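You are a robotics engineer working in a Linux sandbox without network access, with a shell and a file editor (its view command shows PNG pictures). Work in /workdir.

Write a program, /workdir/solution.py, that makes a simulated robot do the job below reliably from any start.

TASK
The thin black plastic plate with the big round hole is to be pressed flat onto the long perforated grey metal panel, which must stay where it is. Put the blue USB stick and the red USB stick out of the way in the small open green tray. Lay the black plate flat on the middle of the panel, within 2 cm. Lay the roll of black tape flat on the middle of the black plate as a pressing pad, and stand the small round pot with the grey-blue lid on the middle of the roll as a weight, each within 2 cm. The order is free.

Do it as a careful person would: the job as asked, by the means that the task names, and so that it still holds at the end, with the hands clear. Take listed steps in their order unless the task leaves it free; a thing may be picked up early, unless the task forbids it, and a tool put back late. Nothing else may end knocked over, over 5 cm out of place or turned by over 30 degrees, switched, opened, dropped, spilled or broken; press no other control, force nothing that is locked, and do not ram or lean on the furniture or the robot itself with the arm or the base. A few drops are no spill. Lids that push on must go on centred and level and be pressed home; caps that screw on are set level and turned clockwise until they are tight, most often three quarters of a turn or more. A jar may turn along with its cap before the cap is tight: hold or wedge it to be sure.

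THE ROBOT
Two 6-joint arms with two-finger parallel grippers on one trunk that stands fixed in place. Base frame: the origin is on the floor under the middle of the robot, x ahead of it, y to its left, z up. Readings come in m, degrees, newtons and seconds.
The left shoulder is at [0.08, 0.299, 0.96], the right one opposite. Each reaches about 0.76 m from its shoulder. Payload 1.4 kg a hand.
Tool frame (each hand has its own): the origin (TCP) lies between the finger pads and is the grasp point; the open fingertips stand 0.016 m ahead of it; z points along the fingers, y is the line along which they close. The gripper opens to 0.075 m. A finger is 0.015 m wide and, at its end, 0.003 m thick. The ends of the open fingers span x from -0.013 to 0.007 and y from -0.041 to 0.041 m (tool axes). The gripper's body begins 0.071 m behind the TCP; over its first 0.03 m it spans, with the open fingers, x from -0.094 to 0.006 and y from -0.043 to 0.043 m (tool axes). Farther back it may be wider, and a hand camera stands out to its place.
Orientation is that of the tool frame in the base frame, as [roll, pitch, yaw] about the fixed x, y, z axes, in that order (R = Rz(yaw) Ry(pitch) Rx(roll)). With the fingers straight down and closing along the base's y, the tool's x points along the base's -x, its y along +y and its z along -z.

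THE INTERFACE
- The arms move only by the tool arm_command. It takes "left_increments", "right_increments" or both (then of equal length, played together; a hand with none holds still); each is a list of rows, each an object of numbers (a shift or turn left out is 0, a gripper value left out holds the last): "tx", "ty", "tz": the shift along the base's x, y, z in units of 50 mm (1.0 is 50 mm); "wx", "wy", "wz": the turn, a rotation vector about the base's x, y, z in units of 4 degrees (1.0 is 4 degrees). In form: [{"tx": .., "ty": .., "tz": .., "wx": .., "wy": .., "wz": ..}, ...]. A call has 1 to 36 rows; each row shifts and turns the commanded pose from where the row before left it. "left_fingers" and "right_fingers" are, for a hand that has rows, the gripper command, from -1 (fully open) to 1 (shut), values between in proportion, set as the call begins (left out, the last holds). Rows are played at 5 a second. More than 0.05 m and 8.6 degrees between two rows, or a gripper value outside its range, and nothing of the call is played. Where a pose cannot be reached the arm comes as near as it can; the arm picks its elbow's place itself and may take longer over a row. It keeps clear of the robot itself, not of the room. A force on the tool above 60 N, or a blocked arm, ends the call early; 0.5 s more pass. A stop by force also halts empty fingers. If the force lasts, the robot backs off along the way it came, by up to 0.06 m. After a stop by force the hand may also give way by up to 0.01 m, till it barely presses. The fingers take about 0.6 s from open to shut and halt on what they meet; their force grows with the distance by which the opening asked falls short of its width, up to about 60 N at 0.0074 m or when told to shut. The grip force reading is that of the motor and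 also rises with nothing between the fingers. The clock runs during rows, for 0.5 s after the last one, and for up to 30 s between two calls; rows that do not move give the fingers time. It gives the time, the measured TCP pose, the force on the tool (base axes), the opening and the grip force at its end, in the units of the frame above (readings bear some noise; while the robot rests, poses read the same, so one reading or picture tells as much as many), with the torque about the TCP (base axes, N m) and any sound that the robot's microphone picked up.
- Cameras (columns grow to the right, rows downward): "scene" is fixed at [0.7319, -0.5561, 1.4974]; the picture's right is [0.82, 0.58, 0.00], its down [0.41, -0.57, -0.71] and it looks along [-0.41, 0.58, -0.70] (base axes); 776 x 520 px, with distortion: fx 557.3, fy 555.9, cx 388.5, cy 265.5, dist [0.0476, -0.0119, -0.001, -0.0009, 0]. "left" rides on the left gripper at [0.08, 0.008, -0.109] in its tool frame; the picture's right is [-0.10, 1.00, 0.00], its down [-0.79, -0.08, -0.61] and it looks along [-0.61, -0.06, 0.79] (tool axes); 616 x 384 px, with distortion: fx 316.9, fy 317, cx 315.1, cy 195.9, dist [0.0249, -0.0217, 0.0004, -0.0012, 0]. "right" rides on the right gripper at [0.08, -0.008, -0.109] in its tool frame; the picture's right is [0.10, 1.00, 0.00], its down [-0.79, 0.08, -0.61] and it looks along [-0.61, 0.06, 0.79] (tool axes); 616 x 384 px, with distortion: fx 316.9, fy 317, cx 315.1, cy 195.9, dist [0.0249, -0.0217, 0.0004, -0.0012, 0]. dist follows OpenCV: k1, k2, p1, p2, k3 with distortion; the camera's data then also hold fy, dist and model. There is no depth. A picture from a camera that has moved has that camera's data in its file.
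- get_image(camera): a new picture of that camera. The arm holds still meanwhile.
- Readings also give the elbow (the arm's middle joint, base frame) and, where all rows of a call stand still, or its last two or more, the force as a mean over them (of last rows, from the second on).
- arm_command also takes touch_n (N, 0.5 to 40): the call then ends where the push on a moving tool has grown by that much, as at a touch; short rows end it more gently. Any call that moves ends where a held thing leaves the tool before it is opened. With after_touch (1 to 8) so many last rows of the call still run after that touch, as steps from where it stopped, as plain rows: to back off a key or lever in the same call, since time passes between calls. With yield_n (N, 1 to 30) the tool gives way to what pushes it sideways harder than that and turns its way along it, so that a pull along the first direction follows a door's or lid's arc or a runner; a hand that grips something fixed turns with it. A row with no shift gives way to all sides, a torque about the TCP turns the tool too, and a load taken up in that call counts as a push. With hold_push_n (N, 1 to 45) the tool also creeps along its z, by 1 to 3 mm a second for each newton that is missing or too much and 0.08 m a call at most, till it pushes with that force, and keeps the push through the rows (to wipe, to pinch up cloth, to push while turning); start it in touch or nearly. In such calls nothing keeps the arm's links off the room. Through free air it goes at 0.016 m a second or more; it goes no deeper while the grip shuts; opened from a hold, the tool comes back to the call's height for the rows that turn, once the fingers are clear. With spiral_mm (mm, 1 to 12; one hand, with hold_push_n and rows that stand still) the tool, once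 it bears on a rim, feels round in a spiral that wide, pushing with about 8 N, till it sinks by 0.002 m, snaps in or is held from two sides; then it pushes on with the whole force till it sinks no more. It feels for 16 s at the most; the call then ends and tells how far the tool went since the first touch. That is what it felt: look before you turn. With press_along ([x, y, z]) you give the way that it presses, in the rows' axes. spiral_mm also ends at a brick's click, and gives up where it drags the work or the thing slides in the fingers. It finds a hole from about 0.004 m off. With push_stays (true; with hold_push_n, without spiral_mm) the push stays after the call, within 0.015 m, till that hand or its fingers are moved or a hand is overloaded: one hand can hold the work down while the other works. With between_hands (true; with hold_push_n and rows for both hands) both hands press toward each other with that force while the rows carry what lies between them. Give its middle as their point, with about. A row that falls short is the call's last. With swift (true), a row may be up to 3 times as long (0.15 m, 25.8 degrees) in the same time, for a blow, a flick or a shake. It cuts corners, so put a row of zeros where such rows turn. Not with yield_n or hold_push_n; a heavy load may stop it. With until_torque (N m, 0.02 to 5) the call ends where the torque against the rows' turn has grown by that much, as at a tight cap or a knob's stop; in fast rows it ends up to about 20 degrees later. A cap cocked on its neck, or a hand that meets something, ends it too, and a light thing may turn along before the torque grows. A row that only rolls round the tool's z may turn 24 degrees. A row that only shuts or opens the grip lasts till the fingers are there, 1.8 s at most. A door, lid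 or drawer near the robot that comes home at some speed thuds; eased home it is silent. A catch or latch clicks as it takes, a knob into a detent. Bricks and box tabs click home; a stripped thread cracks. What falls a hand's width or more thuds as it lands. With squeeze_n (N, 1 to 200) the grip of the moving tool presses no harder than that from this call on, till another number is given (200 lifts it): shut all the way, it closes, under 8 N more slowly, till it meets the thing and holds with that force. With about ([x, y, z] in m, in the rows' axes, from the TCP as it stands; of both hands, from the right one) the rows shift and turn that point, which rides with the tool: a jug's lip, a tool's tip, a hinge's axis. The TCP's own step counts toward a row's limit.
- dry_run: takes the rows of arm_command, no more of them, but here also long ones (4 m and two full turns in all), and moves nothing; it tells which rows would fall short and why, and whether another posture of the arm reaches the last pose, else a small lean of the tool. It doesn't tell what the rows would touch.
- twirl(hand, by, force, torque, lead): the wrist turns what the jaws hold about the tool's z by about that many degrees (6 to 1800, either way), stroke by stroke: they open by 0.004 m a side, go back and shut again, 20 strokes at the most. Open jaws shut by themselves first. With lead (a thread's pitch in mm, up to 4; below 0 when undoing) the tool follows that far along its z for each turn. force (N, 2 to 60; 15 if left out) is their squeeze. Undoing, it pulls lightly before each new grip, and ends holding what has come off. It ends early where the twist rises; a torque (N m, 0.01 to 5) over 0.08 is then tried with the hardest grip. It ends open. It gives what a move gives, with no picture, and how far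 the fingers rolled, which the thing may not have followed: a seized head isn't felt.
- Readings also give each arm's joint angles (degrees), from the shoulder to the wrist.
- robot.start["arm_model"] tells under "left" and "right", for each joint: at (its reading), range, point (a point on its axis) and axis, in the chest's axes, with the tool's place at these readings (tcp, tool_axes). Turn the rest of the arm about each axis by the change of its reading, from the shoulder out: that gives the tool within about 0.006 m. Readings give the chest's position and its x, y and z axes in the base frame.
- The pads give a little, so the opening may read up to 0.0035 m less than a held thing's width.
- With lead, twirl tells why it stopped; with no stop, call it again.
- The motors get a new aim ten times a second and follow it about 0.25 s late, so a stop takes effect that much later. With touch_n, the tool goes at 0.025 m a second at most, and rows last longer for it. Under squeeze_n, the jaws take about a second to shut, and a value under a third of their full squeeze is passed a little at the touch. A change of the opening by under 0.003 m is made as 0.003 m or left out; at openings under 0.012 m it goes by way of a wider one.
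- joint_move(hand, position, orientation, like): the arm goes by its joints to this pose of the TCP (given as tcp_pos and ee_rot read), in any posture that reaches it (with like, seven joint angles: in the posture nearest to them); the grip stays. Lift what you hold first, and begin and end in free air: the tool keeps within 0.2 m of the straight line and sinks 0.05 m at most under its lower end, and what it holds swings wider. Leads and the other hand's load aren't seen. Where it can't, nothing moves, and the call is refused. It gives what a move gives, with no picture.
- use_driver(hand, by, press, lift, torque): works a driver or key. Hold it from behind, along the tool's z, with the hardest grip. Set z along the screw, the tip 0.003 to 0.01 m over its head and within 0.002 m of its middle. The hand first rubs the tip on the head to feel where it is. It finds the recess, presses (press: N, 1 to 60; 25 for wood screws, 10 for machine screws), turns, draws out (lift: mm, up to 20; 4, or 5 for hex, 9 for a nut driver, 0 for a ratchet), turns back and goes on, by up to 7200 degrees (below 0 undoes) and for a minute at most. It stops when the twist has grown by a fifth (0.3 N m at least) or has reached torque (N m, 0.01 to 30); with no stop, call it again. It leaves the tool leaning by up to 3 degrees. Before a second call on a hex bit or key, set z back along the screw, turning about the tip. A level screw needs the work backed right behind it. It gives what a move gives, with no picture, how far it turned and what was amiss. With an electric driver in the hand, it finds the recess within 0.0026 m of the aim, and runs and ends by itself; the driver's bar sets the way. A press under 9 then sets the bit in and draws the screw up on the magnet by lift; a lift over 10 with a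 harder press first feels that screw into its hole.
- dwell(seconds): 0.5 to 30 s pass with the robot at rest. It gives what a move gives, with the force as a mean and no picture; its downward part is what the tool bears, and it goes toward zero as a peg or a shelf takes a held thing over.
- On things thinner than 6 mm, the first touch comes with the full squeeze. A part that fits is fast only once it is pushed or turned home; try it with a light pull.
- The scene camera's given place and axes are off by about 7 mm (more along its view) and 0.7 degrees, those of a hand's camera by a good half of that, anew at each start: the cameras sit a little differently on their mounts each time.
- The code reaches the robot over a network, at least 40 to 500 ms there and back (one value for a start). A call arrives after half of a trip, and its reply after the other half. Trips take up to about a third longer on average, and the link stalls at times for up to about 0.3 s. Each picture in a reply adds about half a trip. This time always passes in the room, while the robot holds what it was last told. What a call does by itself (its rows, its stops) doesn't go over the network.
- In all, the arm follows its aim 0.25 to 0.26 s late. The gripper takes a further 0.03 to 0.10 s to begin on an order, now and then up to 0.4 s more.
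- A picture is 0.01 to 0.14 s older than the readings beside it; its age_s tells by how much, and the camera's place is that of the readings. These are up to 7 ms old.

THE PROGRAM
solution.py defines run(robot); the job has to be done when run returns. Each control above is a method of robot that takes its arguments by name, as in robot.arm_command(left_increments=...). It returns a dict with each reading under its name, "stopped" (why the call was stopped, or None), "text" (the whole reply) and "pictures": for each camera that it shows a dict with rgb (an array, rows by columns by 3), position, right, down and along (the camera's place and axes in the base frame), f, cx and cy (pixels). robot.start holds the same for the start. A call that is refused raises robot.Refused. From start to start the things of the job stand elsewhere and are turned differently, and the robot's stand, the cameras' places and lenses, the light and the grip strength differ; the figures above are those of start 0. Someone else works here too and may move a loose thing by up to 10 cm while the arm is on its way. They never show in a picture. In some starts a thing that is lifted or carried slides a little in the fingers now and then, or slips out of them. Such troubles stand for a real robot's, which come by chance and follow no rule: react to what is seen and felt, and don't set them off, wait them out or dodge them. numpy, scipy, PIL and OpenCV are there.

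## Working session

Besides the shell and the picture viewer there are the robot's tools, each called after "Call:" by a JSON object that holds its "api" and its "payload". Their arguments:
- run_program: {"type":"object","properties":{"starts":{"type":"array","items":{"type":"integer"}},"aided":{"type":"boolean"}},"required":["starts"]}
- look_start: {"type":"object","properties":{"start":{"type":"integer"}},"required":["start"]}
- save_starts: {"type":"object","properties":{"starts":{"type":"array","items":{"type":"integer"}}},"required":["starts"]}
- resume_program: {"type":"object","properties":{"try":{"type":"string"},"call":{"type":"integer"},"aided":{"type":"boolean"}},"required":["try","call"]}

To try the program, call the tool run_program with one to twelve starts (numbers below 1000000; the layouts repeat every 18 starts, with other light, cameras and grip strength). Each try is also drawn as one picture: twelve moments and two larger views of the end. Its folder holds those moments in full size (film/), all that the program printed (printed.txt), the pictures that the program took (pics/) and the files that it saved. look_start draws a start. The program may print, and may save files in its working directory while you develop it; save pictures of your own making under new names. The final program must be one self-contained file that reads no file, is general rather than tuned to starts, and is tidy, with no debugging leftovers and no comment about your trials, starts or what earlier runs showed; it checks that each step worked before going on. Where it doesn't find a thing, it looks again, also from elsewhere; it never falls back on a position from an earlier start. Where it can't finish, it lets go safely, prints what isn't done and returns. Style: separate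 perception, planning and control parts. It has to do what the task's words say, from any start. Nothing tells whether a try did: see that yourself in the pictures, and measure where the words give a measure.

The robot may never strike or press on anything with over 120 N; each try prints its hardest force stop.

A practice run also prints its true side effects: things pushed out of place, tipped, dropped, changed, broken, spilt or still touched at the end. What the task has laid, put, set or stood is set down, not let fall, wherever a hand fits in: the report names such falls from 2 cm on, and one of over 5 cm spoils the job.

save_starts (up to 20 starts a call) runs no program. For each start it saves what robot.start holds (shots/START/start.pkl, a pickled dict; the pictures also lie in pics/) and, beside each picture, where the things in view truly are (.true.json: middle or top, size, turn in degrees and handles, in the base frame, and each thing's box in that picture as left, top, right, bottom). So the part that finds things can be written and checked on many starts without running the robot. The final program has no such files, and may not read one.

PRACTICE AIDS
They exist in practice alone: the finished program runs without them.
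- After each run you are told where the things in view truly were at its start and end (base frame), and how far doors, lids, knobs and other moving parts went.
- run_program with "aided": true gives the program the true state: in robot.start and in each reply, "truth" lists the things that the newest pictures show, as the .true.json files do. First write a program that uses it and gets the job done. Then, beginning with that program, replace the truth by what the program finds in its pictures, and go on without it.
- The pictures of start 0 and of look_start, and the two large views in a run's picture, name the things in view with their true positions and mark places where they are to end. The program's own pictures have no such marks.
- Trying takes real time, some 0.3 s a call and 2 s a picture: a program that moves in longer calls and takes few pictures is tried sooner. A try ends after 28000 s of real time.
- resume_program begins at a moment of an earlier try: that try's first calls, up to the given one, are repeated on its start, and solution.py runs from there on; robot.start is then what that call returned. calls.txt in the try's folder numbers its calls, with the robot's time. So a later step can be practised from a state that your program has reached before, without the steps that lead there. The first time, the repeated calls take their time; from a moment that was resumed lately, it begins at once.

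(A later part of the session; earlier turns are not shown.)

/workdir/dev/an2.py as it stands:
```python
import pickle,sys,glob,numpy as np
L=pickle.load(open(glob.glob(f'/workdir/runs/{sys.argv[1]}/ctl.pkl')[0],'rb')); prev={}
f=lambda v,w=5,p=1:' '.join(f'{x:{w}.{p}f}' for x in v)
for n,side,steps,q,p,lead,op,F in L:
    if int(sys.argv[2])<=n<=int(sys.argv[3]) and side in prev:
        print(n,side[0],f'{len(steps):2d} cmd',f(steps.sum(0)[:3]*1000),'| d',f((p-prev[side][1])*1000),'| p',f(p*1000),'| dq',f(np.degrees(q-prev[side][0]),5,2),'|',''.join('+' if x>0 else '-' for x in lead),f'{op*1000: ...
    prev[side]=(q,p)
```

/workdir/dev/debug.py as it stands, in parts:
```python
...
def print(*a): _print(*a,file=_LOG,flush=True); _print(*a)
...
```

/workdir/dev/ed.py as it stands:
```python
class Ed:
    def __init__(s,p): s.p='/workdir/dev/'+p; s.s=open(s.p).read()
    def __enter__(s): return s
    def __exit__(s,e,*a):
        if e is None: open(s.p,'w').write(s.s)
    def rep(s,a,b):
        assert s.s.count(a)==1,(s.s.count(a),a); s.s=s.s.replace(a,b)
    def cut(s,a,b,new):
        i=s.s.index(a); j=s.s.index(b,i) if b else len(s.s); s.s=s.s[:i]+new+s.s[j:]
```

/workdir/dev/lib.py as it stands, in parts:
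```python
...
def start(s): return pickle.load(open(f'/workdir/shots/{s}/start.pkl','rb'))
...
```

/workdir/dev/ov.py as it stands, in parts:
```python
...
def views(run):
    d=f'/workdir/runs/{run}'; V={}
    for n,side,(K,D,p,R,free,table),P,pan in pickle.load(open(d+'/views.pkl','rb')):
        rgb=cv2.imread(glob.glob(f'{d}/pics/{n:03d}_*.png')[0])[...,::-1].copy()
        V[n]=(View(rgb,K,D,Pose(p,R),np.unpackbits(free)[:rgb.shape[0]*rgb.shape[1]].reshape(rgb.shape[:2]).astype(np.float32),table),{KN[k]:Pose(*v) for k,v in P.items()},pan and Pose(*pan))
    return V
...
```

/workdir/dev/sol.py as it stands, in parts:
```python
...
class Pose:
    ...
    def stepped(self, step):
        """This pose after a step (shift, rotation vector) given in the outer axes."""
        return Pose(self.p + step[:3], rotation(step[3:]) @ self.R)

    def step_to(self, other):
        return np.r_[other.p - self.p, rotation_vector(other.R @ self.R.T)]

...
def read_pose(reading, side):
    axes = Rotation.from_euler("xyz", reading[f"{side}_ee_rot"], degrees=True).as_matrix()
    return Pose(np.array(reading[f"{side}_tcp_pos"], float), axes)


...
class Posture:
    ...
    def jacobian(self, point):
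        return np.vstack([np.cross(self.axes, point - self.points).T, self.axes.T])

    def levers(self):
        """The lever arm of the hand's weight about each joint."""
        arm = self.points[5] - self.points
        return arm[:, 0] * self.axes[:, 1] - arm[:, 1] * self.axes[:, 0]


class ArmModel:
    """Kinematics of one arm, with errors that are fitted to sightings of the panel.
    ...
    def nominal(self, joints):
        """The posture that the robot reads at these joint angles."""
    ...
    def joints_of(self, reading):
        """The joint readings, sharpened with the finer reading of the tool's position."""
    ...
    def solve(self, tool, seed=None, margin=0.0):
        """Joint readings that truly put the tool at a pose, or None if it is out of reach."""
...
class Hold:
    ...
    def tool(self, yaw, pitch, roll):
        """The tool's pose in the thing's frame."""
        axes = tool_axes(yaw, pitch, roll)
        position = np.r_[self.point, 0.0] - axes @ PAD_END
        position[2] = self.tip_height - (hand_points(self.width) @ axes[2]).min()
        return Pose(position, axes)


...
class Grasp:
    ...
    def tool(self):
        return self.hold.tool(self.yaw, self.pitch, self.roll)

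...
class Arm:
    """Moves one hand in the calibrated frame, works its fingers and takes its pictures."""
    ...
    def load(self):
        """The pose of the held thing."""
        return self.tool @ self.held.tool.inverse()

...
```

View /tmp/a.png

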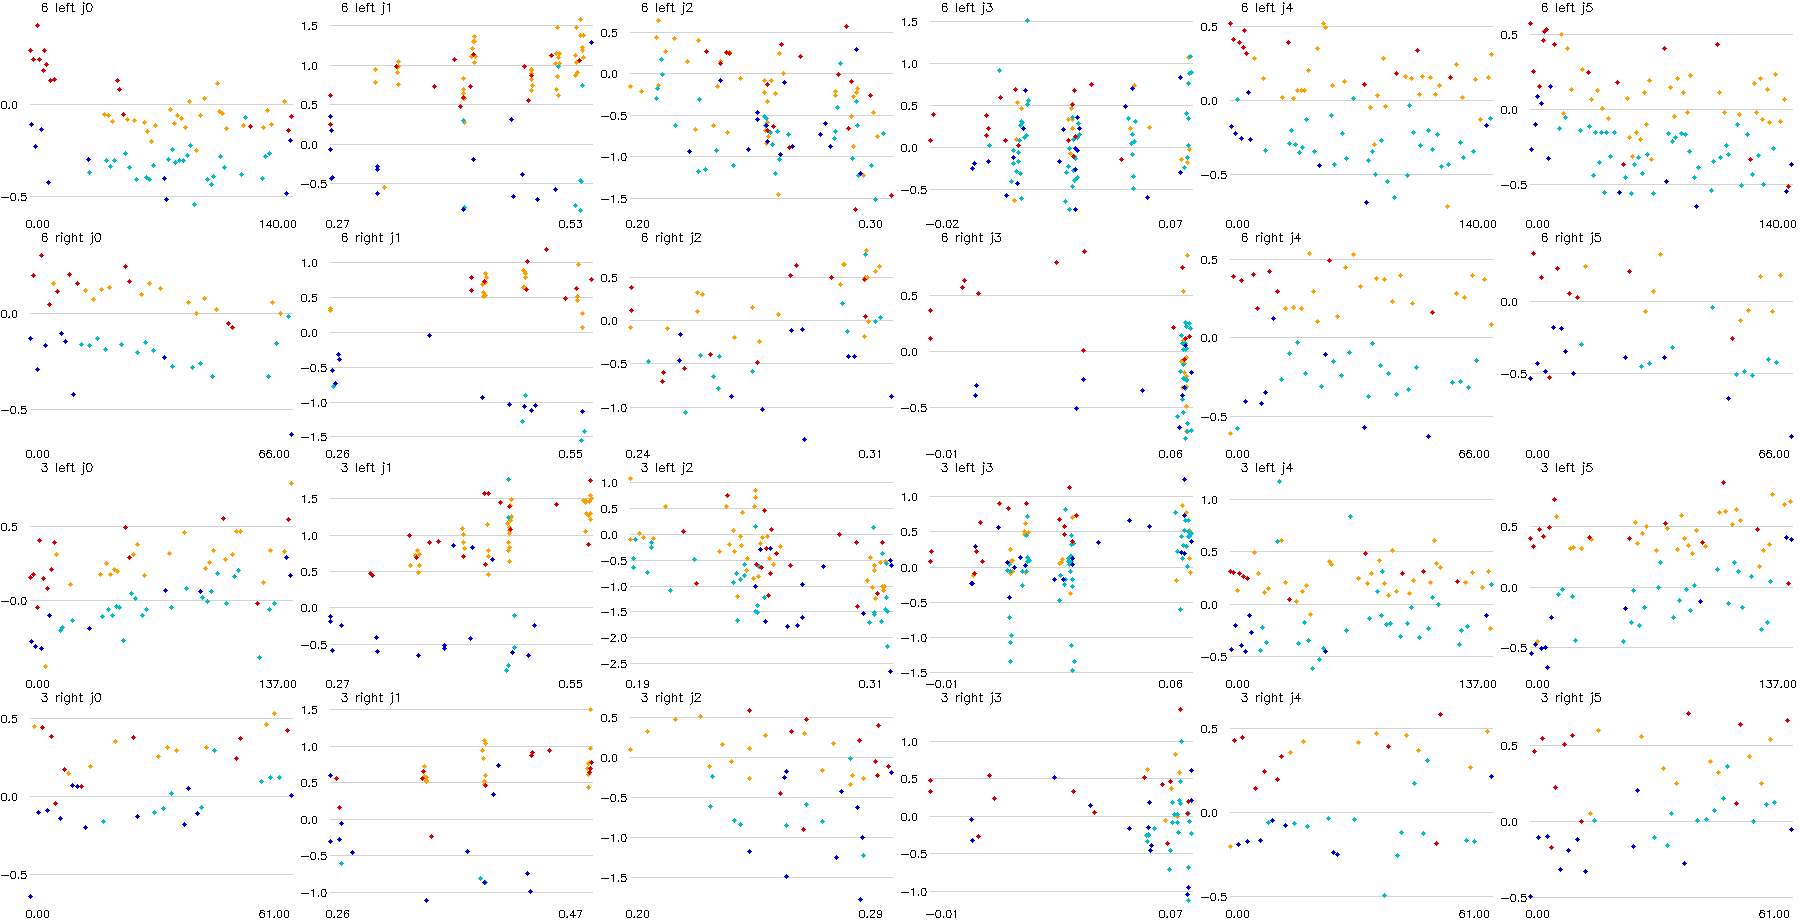

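```bash
cd /workdir/dev; ls ../runs/012_start2/pics | grep png | tr '\n' ' '; echo; grep TEXT ../runs/012_start*/log.txt | cut -c1-420; python3 an2.py 012_start5 89 111 | cut -c1-150; python3 an2.py 012_start5 128 138 | cut -c1-150; python3 -c "
import pickle,numpy as np
for r in pickle.load(open('../runs/012_start5/ctl.pkl','rb')):
    if r[0] in (108,110,135,136): print(r[0],np.degrees(r[3]).round(1))
import lib; print(lib.start(5)['arm_model']['left']['range'])"
```

```text
000_left.png 000_right.png 000_scene.png 004_left.png 007_left.png 010_left.png 013_left.png 015_left.png 019_left.png 023_right.png 026_right.png 029_right.png 032_right.png 035_right.png 038_right.png 039_scene.png 045_left.png 051_left.png 073_left.png 094_left.png 098_left.png 105_left.png 124_left.png 142_left.png 146_left.png 152_left.png 178_left.png 181_right.png 185_right.png 194_right.png 209_right.png 212_right.png 215_right.png 227_right.png 242_right.png 246_left.png 248_left.png 251_left.png 254_left.png 277_left.png 280_left.png 286_left.png 294_left.png 307_left.png 310_right.png 313_right.png 323_right.png 336_right.png 339_left.png 341_left.png 344_left.png 349_left.png 354_left.png 356_left.png 359_left.png 364_left.png 369_left.png 371_left.png 374_left.png 380_left.png 384_left.png 387_left.png 390_left.png 396_left.png 400_left.png 402_left.png 405_left.png 411_left.png 415_left.png 417_left.png 420_left.png 426_left.png 431_left.png 433_left.png 
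../runs/012_start5/log.txt:[136   230s]    TEXT None ["left hand out of reach, approached as far as the arm can: row 1 (row 1: the arm can't take that pose from this posture; short by 0.0 m and 5.0 degrees)"]
89 l  7 cmd  -0.7   0.1  37.2 | d  -3.6   0.8  33.0 | p 525.6 152.6 765.8 | dq -0.03 -4.15 -0.38  5.13 -0.05 -0.03 | ---+-- 18 [1.0, -1.1, -2.5]
90 l 33 cmd  -5.2 200.9  -5.8 | d   0.3 196.0   4.8 | p 525.9 348.6 770.7 | dq -11.55 -13.52 25.90 -32.53 59.72 122.07 | -+-+++ 18 [-5.0, -1.0, 1.0]
92 l  2 cmd  -4.0   1.8  -4.2 | d  -0.4   2.6  -2.4 | p 525.5 351.1 768.3 | dq -0.14  0.32  0.25 -0.61  0.60  0.38 | -++-++ 18 [1.3, 0.3, 1.6]
93 l  3 cmd  -0.1  -0.0  -9.9 | d  -1.1   0.2  -9.5 | p 524.4 351.4 758.8 | dq -0.02  1.22  0.49 -1.59  0.01 -0.07 | -++-++ 18 [0.1, -0.7, 1.4]
94 l  3 cmd   0.9   0.0  -9.9 | d   0.7   0.6 -10.3 | p 525.1 351.9 748.5 | dq -0.01  1.36  0.81 -2.80  0.17  0.01 | -++-++ 18 [0.6, 0.4, 1.6]
95 l  3 cmd  -0.9  -0.0 -10.5 | d   0.9   0.2  -7.8 | p 526.1 352.1 740.8 | dq -0.01  1.16  0.33 -1.88  0.01 -0.02 | -++-++ 18 [0.6, -0.5, 3.5]
96 l  2 cmd   4.9   0.2  -1.4 | d   3.7  -0.4  -1.0 | p 529.8 351.7 739.7 | dq  0.07  0.65 -0.91  0.08 -0.00  0.03 | -+--++ 18 [-4.0, 0.3, 4.5]
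97 l  2 cmd  -8.9  -0.4  -6.8 | d  -0.4   0.3  -1.5 | p 529.4 352.0 738.2 | dq -0.04  0.19  0.08 -0.22  0.01  0.08 | -++-++ 18 [1.0, -0.1, 4.9]
98 l  2 cmd  -2.7  -0.1  -1.8 | d   0.3   0.4  -0.1 | p 529.7 352.4 738.1 | dq  0.02 -0.00  0.22 -0.48  0.21  0.02 | -++-++ 18 [-0.4, -0.1, 6.0]
99 l  2 cmd  -5.3  -2.8  -3.0 | d  -0.2  -0.0  -0.1 | p 529.5 352.4 738.0 | dq -0.03 -0.00 -0.02  0.09 -0.09  0.01 | -+++-+ 18 [3.2, 0.2, 3.5]
100 l  2 cmd  -3.9  -1.3  -2.2 | d  -0.2  -0.3  -0.2 | p 529.3 352.1 737.8 | dq  0.00  0.00  0.02  0.03 -0.09  0.01 | -+++-+ 18 [0.7, 0.8, 4.0]
101 l  2 cmd  -3.6  -1.1  -2.0 | d  -0.0   0.3  -0.3 | p 529.3 352.4 737.5 | dq -0.03  0.05 -0.01 -0.03 -0.00 -0.01 | -+++-+ 18 [2.1, 0.1, 4.8]
102 l  2 cmd  -3.4  -3.8  -1.9 | d  -0.0  -1.3  -0.0 | p 529.3 351.1 737.5 | dq  0.12 -0.05  0.09 -0.08 -0.13 -0.04 | ++++-+ 18 [2.2, -0.7, 4.1]
103 l  2 cmd  -3.6  -0.7  -1.7 | d  -0.4  -0.2  -0.1 | p 528.9 350.9 737.4 | dq  0.02  0.02 -0.07  0.23  0.01  0.01 | ++++-+ 18 [1.4, 0.0, 4.9]
104 l  2 cmd  -3.1  -0.7  -1.6 | d  -0.1  -0.8  -0.2 | p 528.8 350.2 737.2 | dq  0.10  0.01  0.02 -0.00  0.00  0.00 | ++++-+ 18 [3.3, 0.4, 6.1]
105 l  2 cmd  -3.0  -0.7  -3.0 | d  -0.7  -0.0  -0.2 | p 528.1 350.2 737.1 | dq -0.03  0.01 -0.08  0.32 -0.07  0.00 | ++++-+ 18 [3.0, 0.5, 6.2]
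106 l  2 cmd  -2.5  -0.4  -3.1 | d  -0.5  -0.1  -0.7 | p 527.6 350.1 736.4 | dq  0.00  0.00  0.23 -0.26 -0.03 -0.01 | ++++-+ 18 [0.7, -0.4, 6.5]
107 l  2 cmd  -1.8  -0.3  -3.0 | d  -0.1  -0.5  -0.3 | p 527.5 349.6 736.1 | dq  0.06  0.03  0.00  0.00  0.01 -0.00 | ++++-+ 18 [-1.6, 1.0, 8.2]
108 l  2 cmd   7.3   1.4   9.1 | d   0.3   0.6   0.8 | p 527.8 350.2 736.9 | dq -0.07 -0.10  0.00 -0.02 -0.00 -0.11 | ++++-+ 18 [2.8, 0.8, 5.2]
109 l  3 cmd   0.0   0.0   0.0 | d  -8.3  -0.9  -5.7 | p 519.5 349.3 731.2 | dq  0.03  0.46  0.04  1.65 -0.09  0.36 | ++++-+ 26 [2.8, -0.1, 4.6]
110 l 14 cmd -29.8 -41.6  89.4 | d -56.1 -46.0  67.1 | p 463.4 303.3 798.3 | dq  6.21 -16.06  7.12 16.37  0.35  6.26 | +-++++ 26 [3.5, 0.0, -0.7]
128 l  3 cmd  -4.8  -0.9  -3.9 | d  -0.3   0.2  -0.5 | p 518.3 323.7 739.6 | dq -0.09  0.08 -0.08  0.11 -0.20 -0.21 | -+++-+ 34 [-4.7, 0.1, 9.0]
129 l  2 cmd  -4.5  -3.4  -3.5 | d   0.1  -1.6  -0.5 | p 518.4 322.0 739.1 | dq  0.22  0.04  0.10 -0.21  0.02 -0.00 | ++++-+ 34 [-0.9, 0.0, 8.1]
130 l  2 cmd  -4.7  -0.3  -3.0 | d  -0.2   0.1  -0.1 | p 518.2 322.1 739.0 | dq -0.03  0.01 -0.02  0.08 -0.07 -0.09 | ++++-+ 34 [0.0, -0.8, 8.8]
131 l  2 cmd  -4.5  -0.2  -2.9 | d  -0.2  -0.2  -0.2 | p 518.0 322.0 738.8 | dq  0.08 -0.03  0.21 -0.29  0.16  0.01 | ++++-+ 34 [-1.4, 0.3, 9.2]
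132 l  2 cmd  -4.3  -0.6  -2.7 | d  -0.1  -0.0  -0.1 | p 517.9 322.0 738.7 | dq -0.02 -0.00  0.05 -0.06 -0.05 -0.01 | ++++-+ 34 [-1.1, 1.2, 9.0]
133 l  2 cmd  -4.3  -0.5  -2.7 | d  -0.3  -0.2  -0.1 | p 517.6 321.8 738.5 | dq  0.04  0.04 -0.08  0.19  0.05 -0.00 | ++++-+ 34 [-1.6, 0.6, 10.2]
134 l  2 cmd  -3.8  -0.6  -2.4 | d  -0.0  -0.2  -0.3 | p 517.6 321.6 738.2 | dq -0.00  0.17 -0.42  0.59 -0.06  0.01 | ++++-+ 34 [0.3, 0.5, 11.1]
135 l  2 cmd  26.0   5.6  17.2 | d   1.0   2.6   1.1 | p 518.6 324.2 739.4 | dq -0.30 -0.15  0.08 -0.30  0.08 -0.10 | -+++-+ 34 [-2.0, -1.4, 7.6]
136 l  3 cmd   0.0   0.0   0.0 | d   3.3  -0.0   2.8 | p 521.9 324.2 742.2 | dq  0.13 -0.21 -0.15 -0.38  0.33 -0.02 | -+++-+ 44 [1.0, 0.2, 0.7]
137 l 11 cmd -39.4 -27.3  83.1 | d -63.6 -28.0  55.2 | p 458.4 296.2 797.4 | dq  4.31 -18.30 14.79  5.08  1.47  3.95 | +-++++ 44 [2.5, 0.2, -2.6]
138 l 12 cmd -117.7 105.2   5.8 | d -118.3 100.9   8.5 | p 340.1 397.1 805.9 | dq -26.18 -14.24 14.28  7.85 -25.58 -55.68 | --++-- 44 [2.2, -0.1, -1.4
108 [ -2.2  44.3 104.5   2.7 114.7  41.5]
110 [  4.   28.7 111.6  20.8 115.   48.1]
135 [ -1.3  41.8 107.5   1.3 105.5  28.6]
136 [ -1.2  41.6 107.3   0.9 105.8  28.6]
[[-148.0, 173.0], [-88.0, 118.0], [0.0, 0.0], [2.0, 175.0], [-88.0, 88.0], [2.0, 178.0], [-118.0, 118.0]]
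```

```bash
cd /workdir/dev; python3 an2.py 012_start2 160 173 | cut -c1-150; python3 an2.py 012_start2 194 204 | cut -c1-150; for s in 12 5 7; do echo == $s; grep -B8 "not yet" ../runs/012_start$s/log.txt | cut -c1-130; done
```

```text
160 r 16 cmd -37.0 170.2  -4.5 | d -34.8 163.5   3.5 | p 473.2 -57.3 749.9 | dq 21.29  3.82 -9.02  5.79  4.41  6.08 | ++-+++ 61 [-2.6, -1.6, 1.6]
162 r 11 cmd -20.4  90.8  -1.6 | d -20.5  91.2  -1.8 | p 452.7  34.0 748.1 | dq 10.62  7.44 -15.18 10.00  5.20  8.85 | ++-+++ 60 [-3.1, -3.5, 1.0]
163 r  2 cmd   7.0   1.3  15.2 | d   3.1  -0.9   2.3 | p 455.8  33.1 750.5 | dq -0.25 -0.08 -0.40  0.31  0.23  0.22 | ---+++ 60 [1.5, 1.8, -0.6]
164 r  2 cmd  -3.5  -3.5  -4.7 | d  -1.3  -1.3  -1.2 | p 454.5  31.8 749.3 | dq  0.01 -0.14  0.60 -0.41  0.02 -0.08 | --+-++ 60 [3.5, 4.4, -2.0]
165 r  3 cmd  -4.1  -4.0 -19.9 | d   0.3  -0.2  -5.0 | p 454.8  31.6 744.3 | dq -0.01  0.52  0.56 -1.45  0.12  0.11 | -++-++ 60 [-0.6, -0.8, 1.6]
166 r  2 cmd   0.8   3.9  -0.3 | d  -1.0   1.3  -4.4 | p 453.8  32.9 739.9 | dq -0.04  0.83 -0.76  0.45 -0.71 -0.15 | -+-+-+ 60 [-3.8, -3.9, 1.5]
167 r  2 cmd  -1.2  -4.1  -5.8 | d   1.1   0.5  -1.2 | p 455.0  33.4 738.7 | dq  0.08  0.24  0.06 -0.63  0.43  0.11 | -++-++ 60 [0.6, 0.4, 3.1]
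168 r  2 cmd  -1.0  -1.1  -2.9 | d   1.3   0.3  -0.3 | p 456.3  33.7 738.4 | dq -0.07  0.00  0.33 -0.88  0.02  0.01 | -++-++ 60 [1.2, 1.7, 3.4]
169 r  2 cmd  -3.4  -3.3  -4.0 | d  -0.5   0.3  -0.3 | p 455.8  34.0 738.2 | dq  0.06  0.03  0.01  0.02 -0.02 -0.01 | -+++++ 60 [-2.0, -1.0, 4.1]
170 r  2 cmd  -2.3  -2.2  -3.5 | d   0.2  -0.2  -0.1 | p 456.0  33.8 738.1 | dq -0.05  0.18 -0.54  0.76 -0.01  0.18 | -+++++ 60 [-3.9, -2.8, 4.4]
171 r  2 cmd   6.6   6.7  10.5 | d  -0.2   1.1   0.8 | p 455.7  34.9 738.9 | dq  0.14 -0.09  0.06 -0.16  0.09 -0.06 | -++-++ 60 [-1.5, -0.8, 1.8]
172 r  3 cmd   0.0   0.0   0.0 | d   0.8  -0.2   0.4 | p 456.5  34.7 739.2 | dq -0.07 -0.02 -0.00 -0.10 -0.00 -0.01 | -++-++ 74 [-0.3, -0.7, 0.9]
173 r 14 cmd -53.4  -8.7  92.3 | d -56.0 -15.8  78.6 | p 400.5  18.9 817.8 | dq  3.94 -18.68 12.99  7.00  2.13  3.17 | +-+-++ 74 [3.2, 2.5, -0.8]
194 r  2 cmd   0.5   2.3   1.3 | d  -0.5   3.7   2.5 | p 456.2  38.3 770.9 | dq  0.32  0.04 -0.74  0.61 -0.05 -0.05 | ++-+-- 45 [1.6, 0.0, -0.4]
195 r  2 cmd   2.2  -3.0  -0.8 | d   1.1  -1.3  -0.3 | p 457.2  36.9 770.6 | dq -0.20  0.04 -0.02 -0.00 -0.11 -0.26 | -+-+-- 45 [-2.0, -3.0, 1.1]
196 r  3 cmd  -0.9  -4.1  -9.7 | d   0.0  -0.8  -5.9 | p 457.2  36.2 764.7 | dq  0.14  0.57  0.69 -1.49  0.62 -0.02 | -++-+- 45 [0.8, 0.3, 1.6]
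197 r  2 cmd   4.1   2.5   0.8 | d   1.4  -0.2  -5.4 | p 458.6  36.0 759.3 | dq -0.13  1.10 -0.90  0.28 -0.02  0.01 | -+--+- 45 [-4.3, -4.2, 0.9]
198 r  2 cmd  -3.7  -3.6  -6.6 | d   1.4   0.9  -1.4 | p 460.0  36.9 757.9 | dq -0.03  0.05  0.69 -1.61  0.01  0.01 | -++-+- 45 [2.3, 3.0, 0.6]
199 r  2 cmd  -0.9  -0.9  -2.5 | d  -0.2  -0.1  -0.2 | p 459.8  36.8 757.7 | dq  0.01  0.01  0.03  0.00  0.00  0.01 | -++-+- 45 [-0.7, -0.9, 0.3]
200 r  2 cmd  -0.8  -0.8  -2.5 | d   0.2  -0.3  -0.2 | p 460.1  36.5 757.5 | dq -0.03  0.03 -0.01 -0.00  0.00 -0.02 | -++-+- 45 [-0.4, 1.0, 1.8]
201 r  2 cmd  -0.9  -0.9  -2.6 | d   0.7   1.2  -0.2 | p 460.8  37.7 757.3 | dq  0.04  0.03  0.19 -0.69 -0.00  0.00 | -++-+- 45 [0.0, 1.4, 3.1]
202 r  2 cmd   2.6   2.5   7.6 | d  -0.0   0.2   0.6 | p 460.7  37.9 757.9 | dq  0.01 -0.08  0.01  0.02 -0.02 -0.04 | -++-+- 45 [-1.8, -0.8, 0.8]
203 r  3 cmd   0.0   0.0   0.0 | d   0.0   0.1   0.0 | p 460.8  38.0 757.9 | dq  0.01  0.00  0.00 -0.03  0.02  0.00 | -++-+- 70 [-1.2, -0.9, 1.1]
204 r 14 cmd -53.2 -14.9  92.2 | d -55.6 -21.0  81.2 | p 405.1  17.0 839.1 | dq  3.22 -19.19 12.49  8.02  1.70  2.84 | +-+-++ 70 [3.8, 2.3, -1.3]
== 12
[179   325s]     confirm pot (405.8,-357.3,726.0 0) col 0.91 edge 0.93 vis 1.00 err [-1.2 -4.3] yaw 0 tilt 0
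[185   335s]   grip 45.5 15.9 tip z 5.6
[185   335s]   release (438.0,11.7,751.0 10) pitch 35 roll 0 gap 0
[188   343s]     confirm tape roll (437.0,11.6,732.0 0) col 0.97 edge 0.95 vis 1.00 err [0.7 0.3] yaw 0 tilt 0
[188   343s]   release (437.0,11.6,751.0 10) pitch 35 roll 0 gap 0
[196   354s]   touch True miss [ 4.2  3.3 -0.2] [-2.2, -0.7, 2.1]
[196   354s]   let go, opening 45.4
[199   359s]     confirm pot (448.5,16.1,751.0 0) col 0.95 edge 0.97 vis 1.00 err [ 2.4 -0.5] yaw 0 tilt 0
The pot is not yet in its place.
== 5
[205   333s]     confirm pot (451.2,-323.4,710.0 0) col 0.90 edge 1.03 vis 1.00 err [-0.9 -1.7] yaw 0 tilt 0
[211   342s]   grip 45.2 16.4 tip z 5.9
[211   342s]   release (467.5,51.7,735.0 10) pitch 35 roll 0 gap 0
[214   349s]     confirm tape roll (466.4,52.6,716.0 0) col 0.98 edge 0.96 vis 1.00 err [1.3 2.2] yaw 0 tilt 0
[214   349s]   release (466.4,52.6,735.0 10) pitch 35 roll 0 gap 0
[222   359s]   touch True miss [ 4.6  4.  -0.1] [-0.7, 0.0, 1.0]
[222   359s]   let go, opening 45.2
[225   364s]     confirm pot (476.3,58.9,735.0 0) col 0.93 edge 0.98 vis 1.00 err [3.1 0.5] yaw 0 tilt 0
The pot is not yet in its place.
== 7
[164   266s]   release (515.8,83.6,740.0 63) pitch 35 roll 0 gap 0
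[170   274s]   touch True miss [2.1 1.4 2.3] [4.1, 2.8, -1.6]
[170   274s]   let go, opening 59.4
[173   279s]     confirm black plate (518.0,74.1,736.0 93) col 0.74 edge 0.82 vis 0.42 err [ 0.7 -0.2] yaw 0 tilt 0
[173   279s]     search black plate (518.0,72.5,736.0 93) col 0.71 edge 0.77 vis 0.41 err [ 0.6 -1.8] yaw 0 tilt 0
[173   279s] LOCATE black plate
[176   288s]     confirm black plate (517.0,74.1,736.0 93) col 0.91 edge 1.22 vis 0.65 err [-0.4 -0.2] yaw 0 tilt 0
[176   288s]     confirm tape roll (521.2,86.4,740.0 0) col 0.94 edge 1.00 vis 1.00 err [ 1.9 -0.9] yaw 0 tilt 0
The tape roll is not yet in its place.
```

```bash
cd /workdir/dev; sed -n 5,9p ../runs/012_start2/calls.txt | cut -c1-300; cat > an4.py <<'EOF'
from sol import *
import pickle,lib
np.set_printoptions(precision=2,suppress=True,linewidth=200)
def load(run,s,side,dec):
    L=pickle.load(open(f'/workdir/runs/{run}_start{s}/ctl.pkl','rb')); st=lib.start(s); m=ArmModel(st,side); m.errors[:]=0
    cmd=read_pose(st,side); qc=m.joints_of(st); q0=qc; out=[]
    for n,sd,steps,q,p,lead,op,F in L:
        if sd!=side: continue
        for x in steps: cmd=cmd.stepped(np.round(x/Arm.ROW_UNITS,dec)*Arm.ROW_UNITS)
        P=m.nominal(q); e=np.linalg.solve(P.jacobian(P.tool.p),P.tool.step_to(cmd))
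        out.append((np.degrees(e),np.degrees(q-q0),P.levers(),np.sign(lead),len(steps))); q0=q
    return [np.array(x) for x in zip(*out)]
for s,side in ((2,'left'),(2,'right'),(4,'left'),(4,'right'),(7,'left'),(7,'right'),(12,'left'),(1,'left')):
  for dec in (9,2):
    e,dq,lv,d,n=load('012',s,side,dec); R=[];D=[]
    for j in range(6):
        ok=(dq[:,j]*d[:,j]>0.15); t=np.linspace(0,1,len(e))
        A=np.c_[d[:,j]*(lv[:,j] if j==1 else 1),np.ones(len(e)),lv[:,j]][ok]; c=np.linalg.lstsq(A,e[ok,j],rcond=None)[0]; R.append(np.std(e[ok,j]-A@c)); D.append(c[0])
    print(s,side,dec,'delta',np.array(D),'res',np.array(R))
EOF
python3 an4.py
```

```text
5 16.8 s get_image
6 25.2 s arm_command
7 25.9 s get_image
8 34.0 s arm_command
9 34.5 s get_image
2 left 9 delta [0.15 1.74 0.49 0.44 0.21 0.21] res [0.11 0.34 0.7  0.54 0.17 0.2 ]
2 left 2 delta [0.1  1.86 0.55 0.42 0.21 0.2 ] res [0.31 0.52 0.99 0.77 0.26 0.53]
2 right 9 delta [0.13 1.96 0.37 0.17 0.12 0.17] res [0.11 0.22 0.23 0.33 0.1  0.16]
2 right 2 delta [0.05 2.23 0.31 0.09 0.03 0.13] res [0.32 0.63 1.29 1.2  0.24 0.52]
4 left 9 delta [0.15 1.75 0.33 0.24 0.23 0.26] res [0.12 0.24 0.35 0.4  0.28 0.23]
4 left 2 delta [0.12 1.61 0.34 0.23 0.21 0.29] res [0.54 0.82 1.53 0.97 0.32 0.52]
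4 right 9 delta [0.19 1.72 0.32 0.2  0.24 0.35] res [0.1  0.18 0.28 0.33 0.16 0.18]
4 right 2 delta [ 0.47  2.16  0.29 -0.15  0.4   0.62] res [0.79 0.81 1.86 1.09 0.45 0.66]
7 left 9 delta [0.15 1.78 0.32 0.25 0.23 0.3 ] res [0.1  0.2  0.36 0.36 0.15 0.18]
7 left 2 delta [0.07 1.6  0.46 0.03 0.28 0.33] res [0.61 0.99 2.64 1.87 0.2  0.63]
7 right 9 delta [0.18 1.77 0.27 0.26 0.31 0.32] res [0.12 0.22 0.37 0.31 0.18 0.14]
7 right 2 delta [0.19 1.75 0.09 0.46 0.31 0.33] res [0.18 0.55 1.01 0.51 0.19 0.24]
12 left 9 delta [0.16 1.8  0.26 0.14 0.2  0.23] res [0.15 0.31 0.49 0.51 0.19 0.2 ]
12 left 2 delta [0.15 1.85 0.31 0.34 0.19 0.19] res [0.41 0.42 0.7  0.77 0.22 0.5 ]
1 left 9 delta [0.13 1.84 0.34 0.25 0.18 0.22] res [0.08 0.38 0.54 0.5  0.14 0.19]
1 left 2 delta [0.15 1.84 0.31 0.14 0.17 0.21] res [0.24 0.47 0.64 0.62 0.22 0.3 ]
```

```bash
cd /workdir/dev; python3 - <<'EOF'
from ed import Ed
with Ed('ov.py') as e:
    e.rep("    for n,side,(K,D","""    ctl={r[0] for r in pickle.load(open(d+'/ctl.pkl','rb'))}; files=sorted(f for f in glob.glob(d+'/pics/*.png') if '/000_' not in f)
    F=dict(zip([n for n in range(1,max(ctl)+5) if n not in ctl],files))
    for n,side,(K,D""")
    e.rep("glob.glob(f'{d}/pics/{n:03d}_*.png')[0]","F[n]")
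EOF
python3 ov.py 012_start2 2 297 300 305 161
```

```text
(no output)
```

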